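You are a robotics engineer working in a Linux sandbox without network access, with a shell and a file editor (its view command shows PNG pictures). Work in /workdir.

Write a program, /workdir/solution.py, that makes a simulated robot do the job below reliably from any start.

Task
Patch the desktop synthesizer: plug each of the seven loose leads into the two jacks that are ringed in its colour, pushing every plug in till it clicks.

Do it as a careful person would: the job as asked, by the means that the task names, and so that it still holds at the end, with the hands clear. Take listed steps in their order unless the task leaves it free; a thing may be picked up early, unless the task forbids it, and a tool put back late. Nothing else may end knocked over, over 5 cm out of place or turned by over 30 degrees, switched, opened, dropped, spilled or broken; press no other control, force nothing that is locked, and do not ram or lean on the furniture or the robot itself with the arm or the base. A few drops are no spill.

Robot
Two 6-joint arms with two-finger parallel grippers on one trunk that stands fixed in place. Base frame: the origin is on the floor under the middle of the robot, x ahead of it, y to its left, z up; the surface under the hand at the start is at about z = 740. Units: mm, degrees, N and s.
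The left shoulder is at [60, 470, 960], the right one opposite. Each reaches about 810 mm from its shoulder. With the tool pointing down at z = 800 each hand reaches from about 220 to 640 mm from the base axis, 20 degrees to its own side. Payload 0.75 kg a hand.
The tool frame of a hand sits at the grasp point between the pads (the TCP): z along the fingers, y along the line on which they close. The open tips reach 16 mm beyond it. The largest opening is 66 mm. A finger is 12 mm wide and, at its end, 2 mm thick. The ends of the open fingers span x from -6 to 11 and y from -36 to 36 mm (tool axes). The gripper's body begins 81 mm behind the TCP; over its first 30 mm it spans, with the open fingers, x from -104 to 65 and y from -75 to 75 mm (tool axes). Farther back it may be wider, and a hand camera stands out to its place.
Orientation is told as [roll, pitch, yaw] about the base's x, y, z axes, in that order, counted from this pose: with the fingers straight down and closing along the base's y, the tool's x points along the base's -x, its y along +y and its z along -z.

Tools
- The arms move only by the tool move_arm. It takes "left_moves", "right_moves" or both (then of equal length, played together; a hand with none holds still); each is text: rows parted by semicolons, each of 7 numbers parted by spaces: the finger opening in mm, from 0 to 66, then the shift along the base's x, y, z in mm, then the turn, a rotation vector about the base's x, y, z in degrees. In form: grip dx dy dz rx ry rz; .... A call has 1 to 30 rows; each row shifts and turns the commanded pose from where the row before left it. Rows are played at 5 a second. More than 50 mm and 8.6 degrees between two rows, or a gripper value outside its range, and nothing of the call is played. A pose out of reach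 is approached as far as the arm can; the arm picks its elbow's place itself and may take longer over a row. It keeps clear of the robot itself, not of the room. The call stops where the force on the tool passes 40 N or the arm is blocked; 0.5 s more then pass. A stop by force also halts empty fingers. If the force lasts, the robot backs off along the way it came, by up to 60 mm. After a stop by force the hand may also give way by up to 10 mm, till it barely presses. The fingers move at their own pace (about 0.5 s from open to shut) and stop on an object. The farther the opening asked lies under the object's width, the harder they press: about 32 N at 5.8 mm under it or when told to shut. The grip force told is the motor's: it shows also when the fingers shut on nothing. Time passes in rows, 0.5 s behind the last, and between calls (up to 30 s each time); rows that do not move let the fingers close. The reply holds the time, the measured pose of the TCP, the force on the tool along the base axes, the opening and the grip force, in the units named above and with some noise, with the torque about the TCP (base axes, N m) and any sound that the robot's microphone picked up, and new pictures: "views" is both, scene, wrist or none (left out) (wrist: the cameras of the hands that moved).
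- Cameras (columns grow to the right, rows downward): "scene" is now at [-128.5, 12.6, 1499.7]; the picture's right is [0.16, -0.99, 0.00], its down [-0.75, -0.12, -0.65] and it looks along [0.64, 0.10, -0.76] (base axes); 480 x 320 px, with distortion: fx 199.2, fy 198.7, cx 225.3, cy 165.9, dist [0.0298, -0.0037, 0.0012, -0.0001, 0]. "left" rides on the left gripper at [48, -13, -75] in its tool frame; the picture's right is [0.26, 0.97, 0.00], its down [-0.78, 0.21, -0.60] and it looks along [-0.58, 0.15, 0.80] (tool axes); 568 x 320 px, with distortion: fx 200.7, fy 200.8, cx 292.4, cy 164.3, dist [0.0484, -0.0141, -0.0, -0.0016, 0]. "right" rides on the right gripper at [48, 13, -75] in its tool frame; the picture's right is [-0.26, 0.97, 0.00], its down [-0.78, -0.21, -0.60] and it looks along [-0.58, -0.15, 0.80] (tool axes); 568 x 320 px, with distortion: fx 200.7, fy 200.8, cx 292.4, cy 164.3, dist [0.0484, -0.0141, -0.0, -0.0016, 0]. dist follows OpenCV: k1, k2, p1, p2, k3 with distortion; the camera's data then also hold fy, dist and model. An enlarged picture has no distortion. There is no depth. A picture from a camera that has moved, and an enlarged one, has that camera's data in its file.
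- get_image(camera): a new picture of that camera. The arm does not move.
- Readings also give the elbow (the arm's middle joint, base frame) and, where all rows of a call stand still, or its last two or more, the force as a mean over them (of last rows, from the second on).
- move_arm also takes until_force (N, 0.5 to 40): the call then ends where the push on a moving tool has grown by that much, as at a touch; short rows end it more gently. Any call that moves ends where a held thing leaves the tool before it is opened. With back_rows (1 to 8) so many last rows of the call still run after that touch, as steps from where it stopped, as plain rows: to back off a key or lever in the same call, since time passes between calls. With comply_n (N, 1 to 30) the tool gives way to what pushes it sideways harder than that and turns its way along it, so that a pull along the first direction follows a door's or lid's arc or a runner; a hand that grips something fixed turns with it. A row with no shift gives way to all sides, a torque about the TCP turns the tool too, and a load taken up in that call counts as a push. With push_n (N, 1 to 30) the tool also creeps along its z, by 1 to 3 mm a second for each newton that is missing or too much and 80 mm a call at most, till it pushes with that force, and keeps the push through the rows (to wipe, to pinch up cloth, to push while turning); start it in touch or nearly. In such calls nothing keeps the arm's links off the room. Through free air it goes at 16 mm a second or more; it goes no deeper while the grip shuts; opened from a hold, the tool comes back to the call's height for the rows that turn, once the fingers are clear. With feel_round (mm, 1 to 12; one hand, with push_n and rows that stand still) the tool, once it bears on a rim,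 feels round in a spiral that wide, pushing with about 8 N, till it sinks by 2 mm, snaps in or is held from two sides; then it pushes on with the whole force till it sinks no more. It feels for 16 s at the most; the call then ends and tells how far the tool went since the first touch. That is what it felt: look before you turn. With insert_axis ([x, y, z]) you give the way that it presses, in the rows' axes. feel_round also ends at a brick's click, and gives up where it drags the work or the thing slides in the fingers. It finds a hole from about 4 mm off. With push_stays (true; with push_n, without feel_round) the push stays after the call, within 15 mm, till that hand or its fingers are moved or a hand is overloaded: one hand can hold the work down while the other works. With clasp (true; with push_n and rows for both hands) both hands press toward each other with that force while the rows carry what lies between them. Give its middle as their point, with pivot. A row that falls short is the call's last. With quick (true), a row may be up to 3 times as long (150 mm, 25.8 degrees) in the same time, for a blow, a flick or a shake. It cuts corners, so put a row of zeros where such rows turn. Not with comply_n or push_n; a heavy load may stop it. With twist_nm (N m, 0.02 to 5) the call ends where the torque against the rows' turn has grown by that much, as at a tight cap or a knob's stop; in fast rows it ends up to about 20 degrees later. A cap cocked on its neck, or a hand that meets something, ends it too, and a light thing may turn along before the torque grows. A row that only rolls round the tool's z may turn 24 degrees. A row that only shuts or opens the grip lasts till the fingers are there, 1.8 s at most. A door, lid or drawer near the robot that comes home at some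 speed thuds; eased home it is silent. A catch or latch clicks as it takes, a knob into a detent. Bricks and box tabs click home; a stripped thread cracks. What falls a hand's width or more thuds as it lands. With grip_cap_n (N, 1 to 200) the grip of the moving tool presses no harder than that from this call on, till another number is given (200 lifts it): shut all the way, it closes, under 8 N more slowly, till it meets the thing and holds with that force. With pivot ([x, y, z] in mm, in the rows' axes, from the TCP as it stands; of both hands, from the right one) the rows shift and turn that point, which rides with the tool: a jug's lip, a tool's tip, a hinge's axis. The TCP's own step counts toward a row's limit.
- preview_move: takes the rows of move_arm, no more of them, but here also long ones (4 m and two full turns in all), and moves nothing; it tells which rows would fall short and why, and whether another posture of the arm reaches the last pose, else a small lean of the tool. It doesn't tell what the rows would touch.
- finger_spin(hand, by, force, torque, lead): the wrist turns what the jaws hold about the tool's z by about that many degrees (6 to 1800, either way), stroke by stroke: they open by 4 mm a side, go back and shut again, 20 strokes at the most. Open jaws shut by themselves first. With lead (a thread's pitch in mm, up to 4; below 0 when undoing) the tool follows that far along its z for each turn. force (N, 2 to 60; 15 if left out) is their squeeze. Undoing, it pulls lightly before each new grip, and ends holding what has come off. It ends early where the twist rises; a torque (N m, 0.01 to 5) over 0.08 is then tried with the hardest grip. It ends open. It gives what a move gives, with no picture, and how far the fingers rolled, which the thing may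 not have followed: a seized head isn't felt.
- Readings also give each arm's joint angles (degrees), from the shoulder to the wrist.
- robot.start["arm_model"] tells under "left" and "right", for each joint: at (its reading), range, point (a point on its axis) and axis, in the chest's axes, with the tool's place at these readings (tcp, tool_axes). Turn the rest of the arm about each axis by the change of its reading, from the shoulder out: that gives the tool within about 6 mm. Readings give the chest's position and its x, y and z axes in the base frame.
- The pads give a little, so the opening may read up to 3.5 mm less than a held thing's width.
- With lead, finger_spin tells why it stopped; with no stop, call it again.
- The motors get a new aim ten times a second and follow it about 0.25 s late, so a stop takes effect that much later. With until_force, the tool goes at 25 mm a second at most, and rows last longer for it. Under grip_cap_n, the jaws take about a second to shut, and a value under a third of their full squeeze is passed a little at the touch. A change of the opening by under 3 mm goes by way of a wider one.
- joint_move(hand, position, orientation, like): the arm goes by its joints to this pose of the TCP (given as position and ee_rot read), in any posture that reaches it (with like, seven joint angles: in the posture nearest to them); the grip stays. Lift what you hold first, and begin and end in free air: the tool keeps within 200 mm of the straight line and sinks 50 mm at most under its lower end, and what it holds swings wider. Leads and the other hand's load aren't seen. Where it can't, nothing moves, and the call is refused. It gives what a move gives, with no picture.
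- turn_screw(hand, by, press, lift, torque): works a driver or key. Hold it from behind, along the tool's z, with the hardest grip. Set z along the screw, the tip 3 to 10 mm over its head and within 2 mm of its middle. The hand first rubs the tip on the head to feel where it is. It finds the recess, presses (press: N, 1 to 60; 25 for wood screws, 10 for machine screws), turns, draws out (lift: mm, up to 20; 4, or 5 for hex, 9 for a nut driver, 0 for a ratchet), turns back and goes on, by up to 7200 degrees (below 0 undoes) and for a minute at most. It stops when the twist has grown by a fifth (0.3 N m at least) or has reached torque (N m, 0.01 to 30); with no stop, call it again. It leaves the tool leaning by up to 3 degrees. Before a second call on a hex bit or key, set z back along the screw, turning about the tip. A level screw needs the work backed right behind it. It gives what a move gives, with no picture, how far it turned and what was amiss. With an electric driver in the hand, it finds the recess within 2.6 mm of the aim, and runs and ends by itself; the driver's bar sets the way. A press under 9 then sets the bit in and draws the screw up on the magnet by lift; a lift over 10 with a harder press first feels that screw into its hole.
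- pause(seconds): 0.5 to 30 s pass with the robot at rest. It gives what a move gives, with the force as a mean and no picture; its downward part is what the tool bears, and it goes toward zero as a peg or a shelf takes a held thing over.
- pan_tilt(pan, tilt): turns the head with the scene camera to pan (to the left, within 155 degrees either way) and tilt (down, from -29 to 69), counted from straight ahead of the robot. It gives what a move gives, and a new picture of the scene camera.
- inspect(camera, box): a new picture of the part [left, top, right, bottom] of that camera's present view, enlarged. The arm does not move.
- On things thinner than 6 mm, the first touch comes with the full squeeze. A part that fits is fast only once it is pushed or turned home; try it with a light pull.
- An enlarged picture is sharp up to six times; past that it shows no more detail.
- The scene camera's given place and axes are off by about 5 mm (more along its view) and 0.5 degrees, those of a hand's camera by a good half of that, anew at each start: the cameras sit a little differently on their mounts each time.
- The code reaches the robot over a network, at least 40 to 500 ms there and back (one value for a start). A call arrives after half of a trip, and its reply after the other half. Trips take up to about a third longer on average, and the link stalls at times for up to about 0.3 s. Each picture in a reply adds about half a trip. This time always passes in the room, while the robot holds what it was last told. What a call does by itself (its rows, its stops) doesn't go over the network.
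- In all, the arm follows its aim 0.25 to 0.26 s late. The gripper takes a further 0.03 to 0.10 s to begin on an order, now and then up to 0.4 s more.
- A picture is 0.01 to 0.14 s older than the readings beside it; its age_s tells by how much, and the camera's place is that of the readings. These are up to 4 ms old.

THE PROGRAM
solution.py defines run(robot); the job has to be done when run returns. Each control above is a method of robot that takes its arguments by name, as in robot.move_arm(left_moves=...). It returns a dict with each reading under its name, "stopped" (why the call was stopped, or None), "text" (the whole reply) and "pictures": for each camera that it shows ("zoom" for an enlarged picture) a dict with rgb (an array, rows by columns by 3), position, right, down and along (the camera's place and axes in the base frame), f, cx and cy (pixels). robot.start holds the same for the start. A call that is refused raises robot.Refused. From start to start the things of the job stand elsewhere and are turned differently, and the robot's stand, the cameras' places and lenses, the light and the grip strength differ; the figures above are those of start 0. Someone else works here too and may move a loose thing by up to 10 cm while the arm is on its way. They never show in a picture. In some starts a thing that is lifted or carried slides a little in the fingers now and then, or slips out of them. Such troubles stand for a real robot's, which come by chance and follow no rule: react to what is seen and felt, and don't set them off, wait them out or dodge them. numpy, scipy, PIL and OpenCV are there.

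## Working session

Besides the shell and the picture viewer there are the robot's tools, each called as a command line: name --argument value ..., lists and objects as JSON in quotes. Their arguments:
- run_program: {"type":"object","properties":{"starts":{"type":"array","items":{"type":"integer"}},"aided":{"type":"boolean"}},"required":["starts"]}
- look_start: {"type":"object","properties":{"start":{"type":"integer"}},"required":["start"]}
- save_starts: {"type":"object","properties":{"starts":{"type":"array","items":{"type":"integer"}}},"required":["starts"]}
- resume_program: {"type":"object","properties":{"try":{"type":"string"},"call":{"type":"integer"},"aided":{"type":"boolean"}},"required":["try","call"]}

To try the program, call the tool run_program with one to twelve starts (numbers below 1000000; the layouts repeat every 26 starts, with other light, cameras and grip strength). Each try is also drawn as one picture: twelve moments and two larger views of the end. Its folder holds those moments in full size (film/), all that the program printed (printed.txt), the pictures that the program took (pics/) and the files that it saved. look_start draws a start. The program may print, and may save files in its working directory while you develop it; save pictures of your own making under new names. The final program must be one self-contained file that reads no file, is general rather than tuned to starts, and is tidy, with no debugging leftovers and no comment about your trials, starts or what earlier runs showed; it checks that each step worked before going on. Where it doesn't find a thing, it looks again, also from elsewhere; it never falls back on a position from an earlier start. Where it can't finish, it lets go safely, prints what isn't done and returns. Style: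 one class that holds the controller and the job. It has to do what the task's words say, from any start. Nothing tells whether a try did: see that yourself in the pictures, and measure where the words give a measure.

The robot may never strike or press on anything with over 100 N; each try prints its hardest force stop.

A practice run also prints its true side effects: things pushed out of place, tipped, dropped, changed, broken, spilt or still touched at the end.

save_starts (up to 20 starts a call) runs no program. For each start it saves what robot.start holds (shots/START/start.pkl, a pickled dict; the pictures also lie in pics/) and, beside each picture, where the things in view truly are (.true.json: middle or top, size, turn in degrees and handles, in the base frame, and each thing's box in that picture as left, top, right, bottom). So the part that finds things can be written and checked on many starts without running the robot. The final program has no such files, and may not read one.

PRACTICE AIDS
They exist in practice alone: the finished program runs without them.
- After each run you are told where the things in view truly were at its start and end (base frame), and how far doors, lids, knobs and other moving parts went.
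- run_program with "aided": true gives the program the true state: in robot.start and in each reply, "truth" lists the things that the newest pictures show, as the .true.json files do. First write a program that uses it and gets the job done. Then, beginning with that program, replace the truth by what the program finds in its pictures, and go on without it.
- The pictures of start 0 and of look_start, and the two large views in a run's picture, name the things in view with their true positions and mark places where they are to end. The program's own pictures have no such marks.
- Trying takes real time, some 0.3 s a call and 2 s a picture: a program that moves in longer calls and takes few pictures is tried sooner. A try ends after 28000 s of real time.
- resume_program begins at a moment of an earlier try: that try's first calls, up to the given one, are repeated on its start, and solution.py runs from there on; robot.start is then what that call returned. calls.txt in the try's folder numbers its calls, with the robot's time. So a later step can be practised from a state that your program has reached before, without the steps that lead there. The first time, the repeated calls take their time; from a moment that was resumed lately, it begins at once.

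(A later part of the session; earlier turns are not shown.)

```bash
cd /workdir; sed -n 440,900p src/d_job.py
```

```text
        beside = plug.middle + patch(range(-20, 16, 3), (-15, -12, 12, 15)) @ turn(2, plug.yaw).T
        return (self.grasp_costs(hand, plug, GRASPS, self.obstacles(self.seated, plug.middle[0] + self.leeway(plug)))
                + 8 * self.clutter(beside, 1, own=True).mean() + excess(np.degrees(np.arccos(-sight[..., 2])), 25, 20))

    def jack_costs(self, hand, held, jack):
        """Costs of seating a plug in this jack, for each azimuth of the fingers on the panel."""
        p, R = tool_pose(held, self.jack(jack) + UP * FRONT, self.panel[0] @ standing(AZIMUTHS))
        q = inverse(hand, p, R)
        lever = np.cross(R[:, :, 2], UP)[:, None] @ (turn(2, q[:, 0]) @ turn(1, q[:, 1] + q[:, 2]))[:, :, 2:]
        sight = (p + R @ self.eye[hand][1] - self.jack(jack))[:, None, :2] * np.linspace(0.25, 0.8, 12)[:, None]
        others = self.seated - {jack}
        hidden = sum(ramp(norm(sight - (self.jack(other) - self.jack(jack))[:2]).min(1), 15, 6) for other in others)
        return self.costs(hand, p, R, 14., self.obstacles(others, 1000.)) + 2 * lever.ravel() ** 2 + 0.5 * hidden

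    def clutter(self, points, blur, own=False):
        """The share of the table round these points that is not bare; the lead at hand counts only if so asked."""
        return 1 - self.ground_at(points, 0 if own else 1, blur)

    def ground_at(self, points, layer, blur):
        image = cv2.GaussianBlur(self.ground[..., layer], (0, 0), blur / 2, borderType=cv2.BORDER_CONSTANT)
        return sample(image, np.atleast_2d(points[..., :2] - WORKSPACE[0])[..., ::-1] / 2).reshape(points.shape[:-1])

    def leeway(self, plug):
        """How far beyond a plug there is room for the hand: where a cable that runs away from the robot vanishes, a thing
        stands on it."""
        steps = np.arange(24, 90, 4)
        behind = plug.middle - patch(steps, range(-20, 21, 2)) @ turn(2, plug.yaw).T
        hidden = self.ground_at(behind, 2, 1).reshape(len(steps), -1).max(1) < 0.5
        return steps[hidden.argmax()] - 24 if hidden.any() and heading(plug.yaw)[0] < -0.5 else 65

    def places(self):
        """Bare places before and beside the synthesizer where a plug can be set down, and their costs."""
        u, v, turns = np.array(list(itertools.product(range(20, -180, -15), range(-325, 326, 25), TURNS))).T
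        middles = self.panel[1] + np.c_[u, v, np.full(len(u), PLUG_RADIUS - PANEL_HEIGHT)] @ self.panel[0].T
        yaws = turns + bearing(self.panel[0][:, 0])
        footprint = middles[:, None] + patch(np.arange(-24, 25, 6), np.arange(-15, 16, 5)) @ np.swapaxes(turn(2, yaws), 1, 2)
        costs = 3 * ramp(self.clutter(footprint, 2).mean(1), 0.02, 0.25) + 4 * self.clutter(middles, 22)
        return Plug(middles[costs < 4], yaws[costs < 4]), costs[costs < 4]

    def tether_costs(self, plug, places, mate, length):
        """Costs of moving a plug to these places while the other end of its cable stays where it is."""
        away = (places.middle - mate)[:, :2]
        return (excess(norm(away), length, 20) + excess(130, norm(away), 50) + (wrap(bearing(away) - places.yaw) / 80) ** 2
                + (norm(places.middle - plug.middle) / 200) ** 2 + (wrap(places.yaw - plug.yaw) / 150) ** 2)

    def trail_costs(self, plug, jack):
        """Costs of a plug lying here while its mate goes into the jack. From afar it is dragged nearer, and if it points
        toward the jack it swings round: the table should be bare where it ends. It also creeps toward the synthesizer, where
        the fingers need room."""
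        away = (plug.middle - self.jack(jack)) * [1, 1, 0]
        drag, swing = np.maximum(norm(away) - SLACK, 0), ramp((away * heading(plug.yaw)).sum(-1), 120, -20)
        dragged, upset = plug.middle - drag[..., None] * unit(away), np.maximum(ramp(drag, 0, 40), swing)
        rest = dragged - 45 * swing[..., None] * AHEAD
        return (swing ** 2 + (drag / 110) ** 2 + 4 * ramp(box_distance(dragged, *self.panel, *CASE), 62, 36) ** 2
                + upset * (10 * self.clutter(rest, 22) + 4 * self.clutter((rest + plug.middle) / 2, 22)))

    def hang_costs(self, hand, start, places, jack):
        """Costs of lifting a whole lead from a start and laying it out behind these places."""
        track = places.middle - np.array([HANG_SPAN + 10, LAID_SPAN, 210, 140, 70])[:, None, None] * heading(places.yaw)
        return (0.6 + [4, 8, 2, 2, 2] @ self.clutter(track, 20) + self.trail_costs(Plug(track[1], places.yaw + 180), jack)
                + excess(self.edge + 70, track[1, :, 0], 22)
                + (norm(track[0] - start) / 700) ** 2 + excess(norm((track[0] - SHOULDER[hand])[:, :2]), 560, 120))

    def detour(self, hand, plug, picking, places, hang, seating, passing):
        """The best plan that sets a plug down at one of these places on its way; seating and passing are the costs from there
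        on if the hand shifts its grip and plugs it in, and if it lets go."""
        best = picking.reshape(*picking.shape[:2], -1).argmin(2)[..., None, None]
        grasps = np.take_along_axis(GRASPS.reshape(*picking.shape[:2], -1, 4), best, 2)
        before, after = inverse(hand, *grasp_pose(plug, grasps)), inverse(hand, *grasp_pose(places, GRASPS[..., 0, :]))
        laying = self.grasp_costs(hand, places, GRASPS[..., 0, :], self.obstacles(self.seated))
        jumps = abs(np.diff(after, axis=1, prepend=after[:, :1])).max(-1) > 120
        shifting = np.maximum.accumulate(np.where(jumps | (GRASPS[..., 0, 1] == 0), np.inf, laying), 1) + seating
        travel = (abs(after - before)[..., 3:].max(-1) / 180) ** 2
        moving = np.where(hang, 0.3, 1) * travel + picking.min((2, 3))[..., None]
        costs = moving + np.minimum(shifting, laying + passing)
        k, *grasp = index = least(costs)
        WHY[costs[index]] = f"pick {picking.min((2, 3))[grasp[0], grasp[1]]:.1f} travel {travel[index]:.1f} lay {laying[index]:.1f} turn {laying[(k, slice(0, grasp[0] + 1), *grasp[1:])].max():.1f} {WHY['base'](k)}"  #D
        return (costs[index], grasps[grasp[0], grasp[1], 0], shifting[index] < (laying + passing)[index],
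                Plug(places.middle[k], places.yaw[k]), GRASPS[(*grasp, 0)], hang.ravel()[k])

    def plans(self, name, plugs):
        """Ways to go on with a lead: straight to a jack, or by way of a place before the synthesizer."""
        jacks = self.open_jacks(name)
        places, bareness = self.places()
        ready = {hand: self.grasp_costs(hand, places, GRASPS[0, 0, :, 0], self.obstacles(())).min(1) for hand in HANDS}
        able = {hand: strain(inverse(hand, *grasp_pose(places, GRASPS[1::3, :, 0, 0]))).min((1, 2)) for hand in HANDS}
        picking = {(hand, k): self.pick_costs(hand, plug) for hand in HANDS for k, plug in enumerate(plugs)}
        for jack in jacks:
            seating = {hand: np.array([self.jack_costs(hand, holding(tilt, 180.), jack).min() + (40 - tilt) / 30
                                       for tilt in GRASPS[:2, 0, 0, 0, 0]]) + 0.8 * (JACKS[jack, 0] < 0) for hand in HANDS}
            passing = 1.5 * (1 + self.passes) + np.min([ready[hand] + seating[hand][0] for hand in HANDS], 0)
            for (hand, k), costs in picking.items():
                plug, moving, trailing = plugs[k], np.full((2, len(bareness)), np.inf), np.inf
                if len(jacks) == 1:
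                    mate, = set(self.jacks_of(name)) - {jack}
                    moving[0], trailing = self.tether_costs(plug, places, self.jack(mate), 170), 0
                else:
                    moving[1] = self.hang_costs(hand, plug.middle, places, jack)
                if len(plugs) == 2:
                    mate = plugs[1 - k]
                    trailing = self.trail_costs(mate, jack)
                    if mate.middle[0] < self.panel[1][0] - 60:
                        moving[0] = self.tether_costs(plug, places, mate.middle, 250) + trailing
                direct = costs[:2, 0] + seating[hand][:, None, None] + trailing
                WHY[direct.min()] = f"pick {costs[:2, 0][least(direct)]:.1f} trail {trailing:.1f} seat {seating[hand]}"  #D
                yield Plan(direct.min(), hand, plug, GRASPS[:2, 0][least(direct)], jack)
                base = 0.5 + bareness + moving.min(0)
                rough = base + np.minimum(ready[hand] + seating[hand][0], able[hand] + passing) + costs.min()
                ranked = np.argsort(rough)[:np.sum(rough < rough.min(initial=np.inf) + 5)]
                chosen = np.array([k for yaw in set(places.yaw) for k in ranked[places.yaw[ranked] == yaw][:24:2]], int)
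                if len(chosen):
                    column = chosen[:, None, None, None]
                    WHY['base'] = lambda k: f"bare {bareness[chosen[k]]:.1f} move {moving.min(0)[chosen[k]]:.1f} pass {passing[chosen[k]]:.1f} seat {seating[hand][0]:.1f}"  #D
                    cost, grasp, keep, *way = self.detour(hand, plug, costs, Plug(places.middle[chosen], places.yaw[chosen]),
                                                          moving.argmin(0)[column], (base + seating[hand][0])[column],
                                                          (base + passing)[column])
                    yield Plan(cost, hand, plug, grasp, jack if keep else None, *way)

    def restarts(self, name):
        """Ways to draw a lead's one seated plug out again and lay the whole lead out anew. They grow cheaper with each
        mishap of the other plug, and dearer each time that one is taken."""
        grasp, (places, bareness) = GRASPS[0, 0, 0, 0], self.places()
        for hand, jack in itertools.product(HANDS, self.seated.intersection(self.jacks_of(name))):
            costs = (7 + 4 * self.unplugged - 3 * len(self.mishaps) + self.jack_costs(hand, holding(*grasp[:2]), jack).min()
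                     + bareness + self.grasp_costs(hand, places, grasp, self.obstacles(self.seated))
                     + self.hang_costs(hand, self.jack(jack), places, jack))
            for k in np.argsort(costs)[:1]:
                yield Plan(costs[k], hand, None, grasp, None, Plug(places.middle[k], places.yaw[k]), grasp, True)

    # The job.

    def pick(self, hand, name, plug, grasp):
        """Takes a lying plug. The fingers come down shut, so that no cable gets between them, and open for each look."""
        self.busy, seen, wide = hand, plug, 0.45 * abs(grasp[3])
        plug = Plug(plug.middle + self.offset[hand], plug.yaw)
        self.come_over(hand, *self.backed(hand, plug, grasp, 110))
        for distance, gap, reach, speed in ((65, 44., 36., 45.), (24, 26 + wide, 6., 15.)):
            self.line(hand, *self.backed(hand, plug, grasp, distance), gap=1., speed=speed, tolerance=15.)
            self.grip(hand, gap)
            plug, grasp = self.spot_plug(hand, name, plug, grasp, reach)
        say('   offset', plug.middle - seen.middle)  #D
        self.offset[hand] += np.clip(plug.middle - seen.middle - self.offset[hand], -15, 15) / 2
        self.seize(hand, plug, grasp, 19 + wide)

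    def backed(self, hand, plug, grasp, distance):
        """The pose of a grasp, drawn back along the line on which the hand's camera sees the plug."""
        p, R = grasp_pose(plug, grasp)
        return p - distance * R @ unit(grip_point(R) - self.eye[hand][1] - self.mount(hand)), R

    def seize(self, hand, plug, grasp, gap):
        """Brings the open fingers down on the table round the plug and shuts them."""
        self.line(hand, *self.backed(hand, plug, grasp, -1.5), gap=gap, speed=9., touch=True, tolerance=14.)
        p, R = self.neutral(hand)
        if self.command(hand, [(p - UP, R)] * 3, 0., touch=True)['stopped']:
            self.grip(hand, 0.)
        say('   gap', self.state[hand + '_finger_gap'])  #D
        self.held, self.facets = holding(*grasp[:2]), None
        self.taken = Plug(plug.middle, plug.yaw + grasp[3]), np.r_[grasp[:3], 0]
        self.check_hold(hand)

    def gauge_hold(self, hand, name):
        """Measures how a plug that has just been taken sits; where it does not show well, again a little higher up."""
        for _ in range(2):
            p, R = self.poses[hand]
            around = p + (self.held[1] + patch((-20, 38), (-10, 10)) @ self.held[0].T) @ R.T
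            self.spot_held(hand, name, self.placed(hand, self.zoom(hand, around)))
            if self.facets is not None:
                break
            self.line(hand, p + 25 * UP, speed=20.)

    def check_hold(self, hand):
        if not 7.5 < self.state[hand + '_finger_gap'] < 13:
            self.held = None
            raise Trouble('the fingers do not hold the plug')

    def lay_out(self, hand, name, spot, place, wrist):
        """Lifts the whole lead, steers the held plug's mate over a spot behind the place, lets it down there and draws the
        cable out toward the place."""
        start, now = self.station(hand)
        self.carry(hand, [(outward(hand, start + 30 * UP, 270), now), dangling(hand, outward(hand, start, 380), HANG_HEIGHT, now)],
                   speed=20., ease=4.)
        self.carry(hand, [dangling(hand, spot, height, wrist) for height in (HANG_HEIGHT, TABLE + 365)],
                   speed=28., ease=5.5, tolerance=35.)
        start, now = self.station(hand)
        arc = -50 * (self.poses[hand][1] @ self.held[0][:, 0]) * [1, 1, 0]
        aside = self.spot_mate(name, start - self.offset[hand] + arc - LAID_SPAN * UP) + self.offset[hand] - start
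        over = np.r_[spot[:2] - np.clip(aside[:2], [-70, -90], [15, 90]), start[2]]
        start, end = np.r_[over[:2], TABLE + 290], place.middle + 30 * UP
        self.carry(hand, [(over, now), (start, now)], speed=12., ease=3., tolerance=35.)
        self.carry(hand, [(start + (end - start) * [s, s, 1 - (1 - s) ** 0.7], now + (wrist - now) * ramp(s, 0.1, 0.8))
                          for s in np.linspace(0.1, 1, 10)], speed=22.)
        say('   LAID', place.middle - self.offset[hand] - LAID_SPAN * heading(place.yaw), wrap(place.yaw + 180))  #D

    def move_over(self, hand, place, wrist):
        """Takes the held plug to just above a place on the table."""
        start, now = self.station(hand)
        self.carry(hand, [(start + 60 * UP, now), (np.r_[place.middle[:2], start[2] + 60], wrist), (place.middle + 30 * UP, wrist)],
                   speed=30.)

    def set_down(self, hand, name, place, grasp, hang=False):
        """Sets the held plug on the table. With hang, the whole lead is laid out anew behind it, and again farther in
        for as long as it reaches the table's edge."""
        p, R = grasp_pose(place, grasp)
        wrist, spot = inverse(hand, p + UP * 30, R)[3:], place.middle - HANG_SPAN * heading(place.yaw)
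        for inward in (0, 25, 50):
            if hang:
                self.lay_out(hand, name, spot + inward * AHEAD, place, wrist)
            else:
                self.move_over(hand, place, wrist)
            for height in (4, -1, -6, -11):
                self.line(hand, p + height * UP, R, speed=12., touch=True, tolerance=18.)
                if self.poses[hand][0][2] > p[2] + height + 2:
                    break
            if not (hang and self.overhangs(name, np.array([spot, place.middle]))):
                break

    def shift_grip(self, hand, name, place, grasp):
        """Tilts the fingers into the grasp for plugging in; the plug lies on the table and stays caged between them."""
        p, R = self.poses[hand]
        plug = Plug(np.r_[(p + R @ self.held[1])[:2], (p + R @ grip_point(R))[2]], place.yaw)
        self.grip(hand, 16.)
        self.held, grasps = None, np.linspace(grasp, np.r_[GRASPS[0, 0, 0, 0, 0], grasp[1:]], 16)
        path = inverse(hand, *grasp_pose(Plug(plug.middle + 3 * UP, plug.yaw), grasps))
        self.follow(hand, np.vstack([self.joints(hand), path]), speed=15., tolerance=18.)
        plug, grasp = self.spot_plug(hand, name, plug, grasps[-1], 8.)
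        self.line(hand, *self.backed(hand, plug, grasp, 6), speed=15., tolerance=18.)
        self.seize(hand, plug, grasp, 16.)

    def tip(self, hand):
        """Where the held plug's tip is."""
        p, R = self.poses[hand]
        return p + R @ (self.held[1] + TIP * self.held[0][:, 0])

    def face_jack(self, hand, jack):
        """Takes the jack to be where the head's camera has seen it; gives the best azimuth for the fingers over it."""
        self.socket = self.panel[0], self.panel[1] + self.offset[hand]
        self.hole = self.jack(jack, self.socket)
        costs = self.jack_costs(hand, self.held, jack)
        if not costs.min() < HOPELESS:
            raise Trouble('the jack is out of reach with this hold')
        return AZIMUTHS[costs.argmin()]

    def sight_jack(self, hand, jack, spread):
        """Renews the hand's own idea of the jack: its hole's place and its axes. Gives the picture."""
        self.socket, picture = self.spot_panel(hand, jack, self.socket, spread)
        offset = (self.jack(jack, self.socket) - self.tip(hand)) @ self.socket[0]
        self.hole = self.tip(hand) + self.panel[0] @ offset
        self.socket = self.socket[0], self.hole - self.socket[0] @ JACKS[jack]
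        say('   tip', -offset, 'slant', np.degrees(np.arccos(-self.poses[hand][1] @ self.held[0][:, 0] @ self.socket[0][:, 2])))  #D
        return picture

    def depth(self, hand):
        return self.hole[2] - self.tip(hand)[2]

    def pinches(self, hand):
        """Whether a plug that has not clicked bears hard just short of home, as it does on a cable under its shoulder."""
        if REDO and not DEV.get(('redo', tuple(self.seated))) and self.depth(hand) > 4: return True  #D
        return self.depth(hand) > 10 and self.state[hand + '_ft_force'][2] > 12

    def hover(self, axes, offset):
        """The tool's pose that gives the held plug these axes, with its tip this far from the hole."""
        return tool_pose(self.held, self.hole + offset - TIP * axes[:, 0], axes)

    def push(self, hand, trim, wary):
        """Pushes the held plug down harder and harder for as long as its pin is in the hole and, if wary, no cable is in
        its way; and home once it has clicked. Tells whether it has."""
        (p, R), tip = self.poses[hand], self.tip(hand)

        def bear(force, angle):
            rock, sunk = rotmat(R[:, 1] * angle), tip[2] - self.tip(hand)[2]
            pivot = np.r_[tip[:2], self.hole[2] + sunk]
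            reply = self.press(hand, pivot + rock @ (p - pivot) - (sunk + 2.5) * UP, rock @ R, -force * UP, trim)
            say('   push', force, angle, (self.tip(hand) - self.hole) @ self.panel[0], self.state[hand + '_ft_force'])  #D
            return 'snap' in str(reply.get('heard'))

        for force, angle in PUSHES:
            if bear(force, angle):
                with contextlib.suppress(Trouble):
                    bear(min(force + 6, PUSHES[-1][0]), 0)
                self.command(hand, [self.neutral(hand)], touch=True)
                return True
            if force > 10 and self.depth(hand) < 3.5 or wary and self.pinches(hand):
                break
        return False

    def sweep(self, hand, axes, glide, radius):
        """Lifts the held plug clear, so that a cable that it has caught springs back, and lowers it straight. Then its tip
        spirals outward just above the panel, which pushes low cables away and lets high ones slip off its shoulder."""
        self.line(hand, *self.hover(axes, 8 * UP), speed=6., tolerance=18.)
        say('   out', self.tip(hand) - self.hole, self.state[hand + '_ft_force'])  #D
        for height in (45, 12, 4):
            self.line(hand, *self.hover(axes, height * UP), speed=15., tolerance=14.)
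            if height == 45: cv2.imwrite(f'c{DEV["calls"]:04d}.jpg', self.zoom(hand, np.vstack([self.hole + circle(35, 8), self.hole + 50 * UP]))['rgb'][::-1, ::-1, ::-1])  #D
        t = np.linspace(0, 1, 81)[:, None]
        spiral = UP + radius * ramp(t, 0, 0.5) * heading(bearing(glide) + 720 * t[:, 0])
        path = np.vstack([self.joints(hand), inverse(hand, *self.hover(axes, spiral))])
        self.follow(hand, path, speed=4., trim=self.trim(hand), tolerance=14.)
        say('   swept', spiral[-1], self.tip(hand) - self.hole, self.state[hand + '_ft_force'])  #D
        DEV['redo', tuple(self.seated)] = 1  #D

    def seat(self, hand, name, jack, axes, glide):
        """Glides the held plug's tip into the hole and pushes it in till it clicks. A miss tells where to try next; a cable
        in the way is swept aside, and the glide then keeps low."""
        across, aside = unit(np.cross(UP, glide)), np.zeros(3)
        misses, drifts, jams, sweeps = [], [0.], 0, list(SWEEPS)
        while len(misses) < 6 and jams < 2:
            self.line(hand, *self.hover(axes, 14 * glide), speed=20., tolerance=14.)
            self.line(hand, *self.hover(axes, 9 * glide), tolerance=10.)
            self.check_hold(hand)
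            self.spot_held(hand, name, self.sight_jack(hand, jack, (3., 1.)))
            if norm(self.tip(hand) - self.hole) > 28:
                raise Trouble('the plug does not get over its jack')
            for height in (5, 2, -1.5):
                trim = self.trim(hand)
                self.line(hand, *self.hover(axes, aside + (height + 0.8) * glide - 0.8 * UP), trim=trim)
            if self.push(hand, trim, wary=bool(sweeps)):
                self.seated.add(jack)
                self.grip(hand, 17.)  #D
                note('seat', picture=self.placed(hand, self.zoom(hand, np.vstack([self.hole + circle(30, 8), self.hole + 30 * UP]))), hand=hand, jack=jack, name=name, panel=self.socket, palette=self.colours(hand), rings=self.rings, pose=self.poses[hand], held=self.held, facets=self.facets)  #D
                say('   SEATED', name, jack, 'sweeps', len(SWEEPS) - len(sweeps), 'misses', len(misses))  #D
                return
            if sweeps and self.pinches(hand):
                say('   PINCH', name, jack)  #D
                cv2.imwrite(f'c{DEV["calls"]:04d}.jpg', self.zoom(hand, self.hole + circle(25, 8))['rgb'][::-1, ::-1, ::-1])  #D
                self.sweep(hand, axes, glide, sweeps.pop(0))
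                glide = np.r_[glide[:2], 0.5]
                continue
            picture = self.sight_jack(hand, jack, (2.5, 1.))
            depth = self.depth(hand)
            if depth < 6:  # the tip rests beside the hole, which tells how far along the line of sight it truly is
                sight = unit(self.tip(hand) - picture['position'])
                slide = np.clip(depth / (sight @ self.socket[0][:, 2]), -3, 3) * sight
                drifts.append((self.tip(hand) - self.hole - aside) @ across)
                self.held = self.held[0], self.held[1] + slide @ self.poses[hand][1]
                misses = [miss + slide for miss in misses] + [self.tip(hand) - self.hole]
                aside = likeliest_hole(misses) - np.clip(np.mean(drifts), -2, 2) * across
                say('   MISS slide', slide @ sight, 'at', misses[-1], 'next', aside)  #D
            else:
                jams += 1
                say('   JAM', depth)  #D
            p, R = self.poses[hand]
            self.line(hand, p + UP * (depth + 10), R, speed=8.)
        raise Trouble('the plug has not clicked in')

    def plug_in(self, hand, name, jack):
        """Stands the held plug over the jack and seats it."""
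        self.gauge_hold(hand, name)
        azimuth = self.face_jack(hand, jack)
        axes = self.panel[0] @ standing(azimuth)
        radial = bearing(self.hole - SHOULDER[hand])
        oblique = wrap(bearing(-axes[:, 2]) - radial)
        glide = UP - 0.9 * heading(radial + np.copysign(np.clip(abs(oblique), 25, 65), oblique))
        (start, now), goal = self.station(hand), self.hole + (42 + TIP) * UP + 65 * axes[:, 2]
        wrist = inverse(hand, *self.hover(axes, 36 * glide))[3:]
        self.carry(hand, [(start + 30 * UP, now), (start + (goal - start) * [0.15, 0.15, 1], now + 0.1 * (wrist - now)), (goal, wrist)],
                   speed=35., tolerance=18.)
        self.sight_jack(hand, jack, (12., 3.))
        axes = self.socket[0] @ standing(azimuth)
        say('   azimuth', azimuth, 'oblique', oblique, 'glide', glide)  #D
        self.line(hand, *self.hover(axes, 36 * glide), speed=20., tolerance=14.)
        self.seat(hand, name, jack, axes, glide)

    def unplug(self, hand, jack):
        """Takes the plug that sits in a jack and draws it out."""
        def around(distance):
            p, R = tool_pose(self.held, self.hole + FRONT * UP, self.socket[0] @ standing(azimuth))
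            return p + distance * unit(UP - R[:, 2]), R

        self.busy, self.held, self.facets = hand, holding(*GRASPS[0, 0, 0, 0, :2]), None
        azimuth = self.face_jack(hand, jack)
        self.come_over(hand, *around(110))
        for distance, spread in ((75, (12., 3.)), (35, (3., 1.))):
            self.line(hand, *around(distance), gap=18., speed=25., tolerance=14.)
            self.sight_jack(hand, jack, spread)
        self.line(hand, *around(0), speed=12., tolerance=10.)
        self.grip(hand, 0.)
        self.check_hold(hand)
        p, R = self.poses[hand]
        for force in (12, 17, 22, 27, 32):
            self.press(hand, np.r_[p[:2], self.poses[hand][0][2] + 2], R, force * UP, 0.)
            say('   pull', force, self.poses[hand][0] - p, self.state[hand + '_ft_force'])  #D
            if self.depth(hand) < 4:
                self.seated.remove(jack)
                return self.line(hand, p + 60 * UP, R, speed=20.)
        self.held = None
        raise Trouble('the plug does not come out')

    def advance(self, name):
        """Does the next step for a lead: plugs in one end, or lays the lead where that can be done."""
        plugs = self.find_lead(name, doubt=len(self.mishaps) == 2)
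        if name in FORCE and not self.unplugged and len(self.open_jacks(name)) == 1: plugs = []  #D
        plan = min([*self.plans(name, plugs), *self.restarts(name)], key=lambda plan: plan.cost, default=Plan(np.inf))
        show(plan)  #D
        if not plan.cost < HOPELESS:
            raise Trouble('no hand can take its plug' if plugs else 'no loose plug is to be seen')
        hand = plan.hand
        place = plan.place and Plug(plan.place.middle + self.offset[hand], plan.place.yaw)
        if plan.plug:
            self.pick(hand, name, plan.plug, plan.grasp)
        else:
            self.mishaps, self.unplugged, self.taken = [], self.unplugged + 1, (place, plan.laying, True)
            self.unplug(hand, *self.seated.intersection(self.jacks_of(name)))
            self.move_over(hand, place, self.joints(hand)[3:])
        if place:
            self.set_down(hand, name, place, plan.laying, plan.hang)
            if plan.jack is not None:
                self.shift_grip(hand, name, place, plan.laying)
                self.taken += (plan.hang,)
        if plan.jack is not None:
            self.plug_in(hand, name, plan.jack)
        self.passes = self.passes + 1 if plan.jack is None else 0
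        self.withdraw()

    def recover(self, name):
        """After a trouble: notes where it happened, lays a held plug and its cable as they lay before, and withdraws."""
        hand = self.busy
        if hand:
            self.mishaps.append(self.poses[hand])
            self.aim[hand] = self.neutral(hand)
            with contextlib.suppress(Trouble):
                if self.held:
                    self.check_hold(hand)
                    self.set_down(hand, name, *self.taken)
            for _ in range(3):
                with contextlib.suppress(Trouble):
                    return self.withdraw()

    def order(self):
        """The leads in the order of work: what lies before the synthesizer, then those whose jacks others would hem in, then
        each side from the synthesizer outward, which clears the table for the next; last those of the front row alone."""
        pictures = self.survey(*WORKSPACE)
        found = {name: self.loose_plugs(pictures, WORKSPACE, name) for name in LEADS}
        self.first_seen = {name: np.mean([plug.middle for plug in plugs], 0) for name, plugs in found.items() if plugs}

        def rank(name):
            jacks = JACKS[self.jacks_of(name)]
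            neighbours = (norm(jacks[:, None] - JACKS[list(self.rings)]) < 45).sum(1).max() - 1
            aside = (self.first_seen.get(name, self.panel[1]) - self.panel[1])[1]
            return jacks[:, 0].max() < 0, abs(aside) > 160, neighbours < 3, aside < 0, abs(aside)

        return sorted(found, key=rank)

    def connect(self, name):
        """Works on a lead till both its plugs are in, or it has had too many setbacks."""
        self.mishaps, self.unplugged, self.passes, setbacks = [], 0, 0, 0
        for _ in range(12):
            if not self.open_jacks(name) or setbacks >= 6:
                break
            keep(self, name)  #D
            try:
                self.advance(name)
            except (Trouble, self.robot.Refused) as trouble:
                print(f'{name} lead: {trouble}')
                setbacks += 1 if self.busy else 3
                self.recover(name)

    def prepare(self):
        """Parks the hands and looks for the synthesizer, with the head turned otherwise where it does not show well."""
        for hand in HANDS:
            self.park(hand)
        for pan, tilt in ((0, 52), (-8, 46), (8, 57)):
```

```bash
cd /workdir; sed -n 900,940p src/d_job.py; cat src/a_math.py; cat src/z_dev.py
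```

```text
        for pan, tilt in ((0, 52), (-8, 46), (8, 57)):
            self.scene = self.call('pan_tilt', pan=pan, tilt=tilt)['pictures']['scene']
            if restore(self): return  #D
            if self.read_panel():
                return
        raise Trouble('its ringed jacks are not to be seen')

    def run(self):
        try:
            self.prepare()
        except (Trouble, self.robot.Refused) as trouble:
            print(f'The synthesizer is not patched: {trouble}')
            return
        names = self.order()
        names = self.names = self.__dict__.get('names') or names  #D
        names = names[:LIMIT]  #D
        for _ in range(2):
            for name in names:
                self.connect(name)
            keep(self, 'pass')  #D
            pictures = self.track_panel()
            draw_plan(pictures, *self.front_zone())  #D
            names = [name for name in names if self.open_jacks(name)]
            if not names:
                break
        keep(self, 'end')  #D
        print(f"Not fully plugged in: {', '.join(names)}" if names else 'All seven leads are plugged in.')


def run(robot):
    robot = Counted(robot)  #D
    Patcher(robot).run()
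    finish()  #D
import collections
import contextlib
import itertools

import cv2
import numpy as np
from scipy.optimize import least_squares
from scipy.spatial.transform import Rotation

# The robot.
HANDS = ('left', 'right')
SHOULDER = {'left': np.array([60., 470., 960.]), 'right': np.array([60., -470., 960.])}
JOINT_SIGNS = {'left': np.array([-1, 1, 1, -1, 1, -1]), 'right': np.ones(6)}
TOOL_DOWN = np.diag([-1., 1., -1.])
UPPER_ARM, UPPER_ARM_ANGLE = np.hypot(300, 59.55), np.degrees(np.arctan2(59.55, 300))
FOREARM, HAND_LENGTH = 300., 199.7
FRICTION = np.array([0.33, 0.56, 0.42, 0.04, 0.08, 0.2])  # degrees that a moving joint trails its command
TRIM = np.array([0.6, 0.8, 0.8, 3., 1., 3.])  # and by how much that may vary
STIFFNESS = np.array([75., 255., 215., 16., 70., 10.])  # N m per radian
STAND_FRONT, STAND_TOP = 195., 835.
TABLE = 740.
AHEAD, UP = np.eye(3)[::2]
WORKSPACE = np.array([[200., -730.], [690., 590.]])

# The synthesizer, about the middle of its jacks: x toward the knobs, y to the left.
PANEL_HEIGHT = 43.
CASE = np.array([[-49., -155., -PANEL_HEIGHT], [79., 155., 0.]])
JACKS = np.array([[-21. + 42 * row, 120. - 30 * col, 0.] for row in (0, 1) for col in range(9)])
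RING = 12.
HUES = {'red': 2, 'orange': 25, 'yellow': 50, 'green': 128, 'blue': 222, 'purple': 278}
LEADS = (*HUES, 'white')
BOUNCE_HUE = 4.  # light thrown back by the wood shifts warm colours this far toward red

# A plug, along its axis from the middle of its body.
TIP, FRONT, GRIP, REAR, TAIL = 26., 12., -6., -13., -21.
PLUG_RADIUS, PIN_RADIUS, TIP_RADIUS = 5.2, 1.6, 0.8
HEXAGON = np.array([(0, 6 * np.cos(a), 6 * np.sin(a)) for a in np.radians(np.arange(0, 360, 60))])
# Its outline: place along the axis, radius, share of the radius to the side, and which end (0 for the flanks).
OUTLINE = np.array([(along, radius, side, 0) for side in (-1, 1) for along, radius in
                    [(a, 5.75) for a in np.linspace(-11, 10, 8)] + [(-16, 3.5), (-18, 3.2), (-20, 2.9), (-24, 1.8)]]
                   + [(FRONT, 5.6, side, 1) for side in np.linspace(-0.7, 0.7, 8)]
                   + [(REAR, 5.6, side, -1) for side in (-0.9, -0.8, 0.8, 0.9)])
HANG_HEIGHT = TABLE + 455  # with one plug held this high, the other hangs well clear of the table
HANG_SPAN, LAID_SPAN = 320., 275.  # how far the hand draws a hanging lead out, and how far apart its plugs then are
SLACK = 210.  # a lying plug is dragged till it is this near to its mate's jack

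# Ways to take a lying plug: tilt toward its pin, roll of the hand, lean about its axis, and skew that shutting takes out.
# The first two tilts, with the first roll, are fit for plugging in.
GRASPS = np.stack(np.meshgrid((40., 35., 25., 15., 0., -15., -25., -35.), (180., 0.), (0., -12., 12.),
                              (0., -12., 12., -24., 24.), indexing='ij'), -1)
TURNS = (*range(-165, 181, 15), -97, -83, 83, 97)  # of a plug that is set down, from the synthesizer's x
AZIMUTHS = np.arange(-100, 101, 5.)  # of the fingers over the panel
PUSHES = ((7, 0), (11, 0), (11, 0), (15, 0), (20, 0), (20, 5), (20, -5), (26, 0), (30, 0))  # force, and angle to rock by
SWEEPS = (11., 13., 15.)  # radii within which cables are swept from a jack, one after the other
HOPELESS = 40.  # a plan that costs more is not tried

Plug = collections.namedtuple('Plug', 'middle yaw')
Plan = collections.namedtuple('Plan', 'cost hand plug grasp jack place laying hang', defaults=(None,) * 7)


class Trouble(Exception):
    """A step has not worked."""


def turn(axis, degrees):
    """Rotation matrices about the x (0), y (1) or z (2) axis."""
    a = np.radians(degrees)
    R = np.zeros(np.shape(a) + (3, 3))
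    i, j = (axis + 1) % 3, (axis + 2) % 3
    R[..., axis, axis] = 1
    R[..., i, i] = R[..., j, j] = np.cos(a)
    R[..., j, i] = np.sin(a)
    R[..., i, j] = -np.sin(a)
    return R


def rotvec(R):
    return np.degrees(Rotation.from_matrix(R).as_rotvec())


def rotmat(vector):
    return Rotation.from_rotvec(np.radians(vector)).as_matrix()


def wrap(degrees):
    return (np.asarray(degrees) + 180) % 360 - 180


def norm(v):
    return np.linalg.norm(v, axis=-1)


def heading(degrees):
    return turn(2, degrees)[..., 0]


def bearing(v):
    return np.degrees(np.arctan2(v[..., 1], v[..., 0]))


def ramp(x, low, high):
    return np.clip((x - low) / (high - low), 0, 1)


def excess(x, limit, scale):
    return (np.maximum(x - limit, 0) / scale) ** 2


def least(costs):
    return np.unravel_index(costs.argmin(), costs.shape)


def circle(radius, count):
    return radius * heading(np.arange(count) * 360 / count)


def camera_axes(picture):
    u, _, v = np.linalg.svd(np.array([picture['right'], picture['down'], picture['along']], float).T)
    return u @ v


def pixels(picture, Q):
    """Pixel coordinates of points given in the camera's frame."""
    depth = np.maximum(Q[..., 2], 1)
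    x, y = Q[..., 0] / depth, Q[..., 1] / depth
    if 'dist' in picture:
        k1, k2, p1, p2, k3 = picture['dist']
        r = np.minimum(x * x + y * y, 3.2)
        g = 1 + r * (k1 + r * (k2 + r * k3))
        x, y = x * g + 2 * p1 * x * y + p2 * (r + 2 * x * x), y * g + p1 * (r + 2 * y * y) + 2 * p2 * x * y
    return np.stack([picture['cx'] + picture['f'] * x, picture['cy'] + picture.get('fy', picture['f']) * y], -1)


def project(picture, P):
    return pixels(picture, (P - picture['position']) @ camera_axes(picture))


def in_view(picture, uv):
    return ((uv >= 0) & (uv <= np.array(picture['rgb'].shape[1::-1]) - 1)).all(-1)


def sample(image, uv):
    """Bilinear values of an image at pixel coordinates; zero outside."""
    flat = uv.reshape(-1, uv.shape[-2], 2).astype(np.float32)
    return cv2.remap(image, flat, None, cv2.INTER_LINEAR).reshape(uv.shape[:-1] + image.shape[2:])


def plan_grid(low, high, step, z):
    """Points of a level plane, rows along x and columns along y."""
    X, Y = np.meshgrid(np.arange(low[0], high[0], step), np.arange(low[1], high[1], step), indexing='ij')
    return np.stack([X, Y, np.full_like(X, z)], -1)


def plan_view(pictures, P):
    """What the pictures show at these points; later pictures cover earlier ones."""
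    view = np.zeros(P.shape, np.float32)
    for picture in pictures:
        uv = project(picture, P)
        seen = in_view(picture, uv)
        view[seen] = sample(picture['rgb'], uv)[seen]
    return view


def overhead(pictures, centre, half):
    """A picture as from straight above, made of what the pictures show in the level plane round a centre."""
    P = plan_grid(centre - half, centre + half, 0.5, centre[2])
    return {'rgb': plan_view(pictures, P), 'position': P[0, 0] + 1000 * UP, 'f': 2000., 'cx': 0., 'cy': 0.,
            'right': (0, 1, 0), 'down': (1, 0, 0), 'along': (0, 0, -1)}


import sys, pickle, base64, time
np.set_printoptions(precision=1, suppress=True, linewidth=220, legacy='1.25')
WHY = {}
DEV = {'calls': 0, 'n': 0, 'ims': {}}
class Counted:
    def __init__(s, robot):
        s._r = robot; DEV['robot'] = s; DEV['out'] = sys.stdout; sys.stdout = open('out.txt', 'w', buffering=1); DEV['calls'] = BASE; DEV['time'] = 0; DEV['t0'] = time.time()
    def __getattr__(s, k):
        v = getattr(s._r, k)
        if k in ('start', 'Refused'): return v
        def f(**a):
            DEV['calls'] += 1; r = v(**a); DEV['time'] = r.get('time', DEV['time'])
            if r.get('heard'): say('   heard', r['heard'], k)
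            for t in r.get('truth') or []:
                m = t.get('centre')
                if m is not None and 'plug' in str(t.get('name')) and 788 < m[2] < 797.5:
                    key = next((q for q in DEV.setdefault('z', {}) if q[0] == t['name'] and abs(q[1] - m[0]) + abs(q[2] - m[1]) < 22), (t['name'], round(m[0]), round(m[1])))
                    if DEV['z'].get(key) != (m[2], t.get('foot_top_z')): DEV['z'][key] = m[2], t.get('foot_top_z'); say('   TRUE', k, key, m, t.get('foot_top_z'), t.get('tilt'))
            for p in (r.get('pictures') or {}).values(): p['call'] = DEV['calls']
            return r
        return f
def say(*a): print(f"{DEV['calls']:4d}", *[round(float(x), 2) if isinstance(x, (float, np.floating)) else x for x in a])
def note(kind, **k):
    for key in ('picture', 'side'):
        if key in k: k[key] = dict(k[key]); k[key]['rgb'] = cv2.imencode('.jpg', k[key]['rgb'], [cv2.IMWRITE_JPEG_QUALITY, 97, cv2.IMWRITE_JPEG_SAMPLING_FACTOR, cv2.IMWRITE_JPEG_SAMPLING_FACTOR_444])[1]
    pickle.dump((kind, DEV['calls'], k), open('notes.pkl', 'ab'))
def dots(picture, P, colour):
    im = DEV['ims'].setdefault(picture['call'], picture['rgb'][:, :, ::-1].copy())
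    for old in list(DEV['ims'])[:-4]: del DEV['ims'][old]
    for u, v in project(picture, P):
        if abs(u) + abs(v) < 9000: cv2.circle(im, (int(u * 4), int(v * 4)), 4, colour, -1, cv2.LINE_AA, 2)
    cv2.imwrite(f"v{picture['call']:04d}.jpg", im)
def draw(picture, middle, axes):
    dots(picture, np.vstack([plug_rim(picture['position'], middle[None], axes[None, :, 0], np.zeros(1), 0)[0][0], middle + TIP * axes[:, 0]]), (255, 255, 0))
def draw_edges(picture, middle, axes):
    dots(picture, middle + plug_edges((picture['position'] - middle) @ axes)[0][::2] @ axes.T, (255, 255, 0))
def draw_rings(picture, panel):
    dots(picture, (JACKS[:, None] + circle(RING, 8)).reshape(-1, 3) @ panel[0].T + panel[1], (255, 0, 255))
def draw_plan(pictures, low, high):
    cv2.imwrite(f"s{DEV['calls']:04d}.jpg", plan_view(pictures, plan_grid(low, high + 90 * np.array([1, 0]), 1., TABLE + 5))[::-1, ::-1, ::-1].astype(np.uint8))
def peek(tag):
    if PEEK: cv2.imwrite(f"p{DEV['calls'] + 1:04d}.jpg", DEV['robot'].inspect(camera='scene', box=[105, 70, 345, 230])['pictures']['zoom']['rgb'][:, :, ::-1]); say('  peek', tag)
KEYS = ('panel', 'rings', 'palette', 'offset', 'seated', 'first_seen', 'sightings', 'cast', 'names', 'eye', 'lens')
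def keep(job, name):
    say(f"== {name} t={DEV['time']} real={time.time() - DEV['t0']:.0f} seated={sorted(job.seated)}")
    pickle.dump({**{k: getattr(job, k) for k in KEYS}, 'lens': {h: {**job.lens[h], 'rgb': np.zeros((320, 568, 0))} for h in HANDS}}, open(f"state{DEV['calls']:04d}.pkl", 'wb'))
def show(p):
    f = lambda q: q and f'({q.middle[0]:.0f},{q.middle[1]:.0f})@{wrap(q.yaw):.0f}'
    say(' PLAN', p.cost, p.hand, f(p.plug), p.grasp, 'jack', p.jack, *(['via', f(p.place), p.laying, 'HANG' * int(p.hang)] if p.place else []), '|', WHY.get(p.cost)); WHY.clear()
def gap_share(picture, centre, normal, colour):
    """How much of a jack's grey nut shows under the near side of the plug in it; under a white plug, how much shadow."""
    side = unit(np.cross(normal, picture['position'] - centre))
    P = plan_grid((-8, -4), (5, 4.1), 0.25, 0.)
    _, saturation, value = hsv(plan_view([picture], centre + P @ np.array([np.cross(side, normal), side, normal])))
    own = hsv(colour)[1]
    gap = saturation < 0.55 * own if own > 0.37 else value < 0.8 * np.median(value[:20], 0)
    return gap[(norm(P) < 4.8) & (P[..., 0] > 1)].mean()
def restore(job):
    if RESUME: job.__dict__.update(pickle.loads(base64.b64decode(RESUME)))
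    return bool(RESUME)
def finish():
    lines = open('out.txt').read().split('\n'); sys.stdout = DEV['out']
    print('\n'.join([l[:110] for l in lines if l and not l[:4].strip().isdigit()] + [l for l in lines if '== end' in l]))
```

```bash
cd /workdir; diff tmp/src_v10/d_job.py src/d_job.py | head -220; diff tmp/src_v10/a_math.py src/a_math.py; cat tools/ed.py
```

```text
694,696c694,705
<     def push(self, hand, trim):
<         """Pushes the held plug down harder and harder for as long as its pin is in the hole, and home once it has clicked.
<         Tells whether it has."""
---
>     def pinches(self, hand):
>         """Whether a plug that has not clicked bears hard just short of home, as it does on a cable under its shoulder."""
>         if REDO and not DEV.get(('redo', tuple(self.seated))) and self.depth(hand) > 4: return True  #D
>         return self.depth(hand) > 10 and self.state[hand + '_ft_force'][2] > 12
> 
>     def hover(self, axes, offset):
>         """The tool's pose that gives the held plug these axes, with its tip this far from the hole."""
>         return tool_pose(self.held, self.hole + offset - TIP * axes[:, 0], axes)
> 
>     def push(self, hand, trim, wary):
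>         """Pushes the held plug down harder and harder for as long as its pin is in the hole and, if wary, no cable is in
>         its way; and home once it has clicked. Tells whether it has."""
712c721
<             if force > 10 and self.depth(hand) < 3.5:
---
>             if force > 10 and self.depth(hand) < 3.5 or wary and self.pinches(hand):
716,719c725,738
<     def plug_in(self, hand, name, jack):
<         """Stands the held plug over the jack, glides its tip into the hole and pushes it in till it clicks."""
<         def hover(offset):
<             return tool_pose(self.held, self.hole + offset - TIP * axes[:, 0], axes)
---
>     def sweep(self, hand, axes, glide, radius):
>         """Lifts the held plug clear, so that a cable that it has caught springs back, and lowers it straight. Then its tip
>         spirals outward just above the panel, which pushes low cables away and lets high ones slip off its shoulder."""
>         self.line(hand, *self.hover(axes, 8 * UP), speed=6., tolerance=18.)
>         say('   out', self.tip(hand) - self.hole, self.state[hand + '_ft_force'])  #D
>         for height in (45, 12, 4):
>             self.line(hand, *self.hover(axes, height * UP), speed=15., tolerance=14.)
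>             if height == 45: cv2.imwrite(f'c{DEV["calls"]:04d}.jpg', self.zoom(hand, np.vstack([self.hole + circle(35, 8), self.hole + 50 * UP]))['rgb'][::-1, ::-1, ::-1])  #D
>         t = np.linspace(0, 1, 81)[:, None]
>         spiral = UP + radius * ramp(t, 0, 0.5) * heading(bearing(glide) + 720 * t[:, 0])
>         path = np.vstack([self.joints(hand), inverse(hand, *self.hover(axes, spiral))])
>         self.follow(hand, path, speed=4., trim=self.trim(hand), tolerance=14.)
>         say('   swept', spiral[-1], self.tip(hand) - self.hole, self.state[hand + '_ft_force'])  #D
>         DEV['redo', tuple(self.seated)] = 1  #D
721,735c740,744
<         self.gauge_hold(hand, name)
<         azimuth = self.face_jack(hand, jack)
<         axes = self.panel[0] @ standing(azimuth)
<         radial = bearing(self.hole - SHOULDER[hand])
<         oblique = wrap(bearing(-axes[:, 2]) - radial)
<         glide = UP - 0.9 * heading(radial + np.copysign(np.clip(abs(oblique), 25, 65), oblique))
<         (start, now), goal = self.station(hand), self.hole + (42 + TIP) * UP + 65 * axes[:, 2]
<         wrist = inverse(hand, *hover(36 * glide))[3:]
<         self.carry(hand, [(start + 30 * UP, now), (start + (goal - start) * [0.15, 0.15, 1], now + 0.1 * (wrist - now)), (goal, wrist)],
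<                    speed=35., tolerance=18.)
<         self.sight_jack(hand, jack, (12., 3.))
<         axes, across, aside = self.socket[0] @ standing(azimuth), unit(np.cross(UP, glide)), np.zeros(3)
<         misses, drifts, jams = [], [0.], 0
<         say('   azimuth', azimuth, 'oblique', oblique, 'glide', glide)  #D
<         self.line(hand, *hover(36 * glide), speed=20., tolerance=14.)
---
>     def seat(self, hand, name, jack, axes, glide):
>         """Glides the held plug's tip into the hole and pushes it in till it clicks. A miss tells where to try next; a cable
>         in the way is swept aside, and the glide then keeps low."""
>         across, aside = unit(np.cross(UP, glide)), np.zeros(3)
>         misses, drifts, jams, sweeps = [], [0.], 0, list(SWEEPS)
737,738c746,747
<             self.line(hand, *hover(14 * glide), speed=20., tolerance=14.)
<             self.line(hand, *hover(9 * glide), tolerance=10.)
---
>             self.line(hand, *self.hover(axes, 14 * glide), speed=20., tolerance=14.)
>             self.line(hand, *self.hover(axes, 9 * glide), tolerance=10.)
745,746c754,755
<                 self.line(hand, *hover(aside + (height + 0.8) * glide - 0.8 * UP), trim=trim)
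<             if self.push(hand, trim):
---
>                 self.line(hand, *self.hover(axes, aside + (height + 0.8) * glide - 0.8 * UP), trim=trim)
>             if self.push(hand, trim, wary=bool(sweeps)):
749a759
>                 say('   SEATED', name, jack, 'sweeps', len(SWEEPS) - len(sweeps), 'misses', len(misses))  #D
750a761,766
>             if sweeps and self.pinches(hand):
>                 say('   PINCH', name, jack)  #D
>                 cv2.imwrite(f'c{DEV["calls"]:04d}.jpg', self.zoom(hand, self.hole + circle(25, 8))['rgb'][::-1, ::-1, ::-1])  #D
>                 self.sweep(hand, axes, glide, sweeps.pop(0))
>                 glide = np.r_[glide[:2], 0.5]
>                 continue
766a783,800
> 
>     def plug_in(self, hand, name, jack):
>         """Stands the held plug over the jack and seats it."""
>         self.gauge_hold(hand, name)
>         azimuth = self.face_jack(hand, jack)
>         axes = self.panel[0] @ standing(azimuth)
>         radial = bearing(self.hole - SHOULDER[hand])
>         oblique = wrap(bearing(-axes[:, 2]) - radial)
>         glide = UP - 0.9 * heading(radial + np.copysign(np.clip(abs(oblique), 25, 65), oblique))
>         (start, now), goal = self.station(hand), self.hole + (42 + TIP) * UP + 65 * axes[:, 2]
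>         wrist = inverse(hand, *self.hover(axes, 36 * glide))[3:]
>         self.carry(hand, [(start + 30 * UP, now), (start + (goal - start) * [0.15, 0.15, 1], now + 0.1 * (wrist - now)), (goal, wrist)],
>                    speed=35., tolerance=18.)
>         self.sight_jack(hand, jack, (12., 3.))
>         axes = self.socket[0] @ standing(azimuth)
>         say('   azimuth', azimuth, 'oblique', oblique, 'glide', glide)  #D
>         self.line(hand, *self.hover(axes, 36 * glide), speed=20., tolerance=14.)
>         self.seat(hand, name, jack, axes, glide)
53c53,54
< PUSHES = ((7, 0), (11, 0), (15, 0), (20, 0), (20, 5), (20, -5), (26, 0), (30, 0))  # force, and angle to rock a plug that jams
---
> PUSHES = ((7, 0), (11, 0), (11, 0), (15, 0), (20, 0), (20, 5), (20, -5), (26, 0), (30, 0))  # force, and angle to rock by
> SWEEPS = (11., 13., 15.)  # radii within which cables are swept from a jack, one after the other
import re
class F:
    def __init__(s, name): s.p=f'/workdir/src/{name}.py'; s.t=open(s.p).read()
    def sub(s, old, new, count=1):
        assert old in s.t, old[:80]
        s.t=s.t.replace(old,new,count) if count else s.t.replace(old,new)
    def method(s, name, text):
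        m=re.search(r'    def %s\(.*?(?=\n    def |\n    # [A-Z][a-z ]*\.\n\n|\n\ndef run)'%name, s.t, re.S); assert m, name
        s.t=s.t[:m.start()]+text.strip('\n')+'\n'+s.t[m.end():] if text else s.t[:m.start()]+s.t[m.end()+1:]
    def func(s, name, text):
        m=re.search(r'^def %s\(.*?(?=\n\ndef |\Z)'%name, s.t, re.S|re.M); assert m, name
        s.t=s.t[:m.start()]+text.strip('\n')+'\n'+s.t[m.end():] if text else s.t[:m.start()]+s.t[m.end()+2:]
    def save(s): open(s.p,'w').write(s.t)
```

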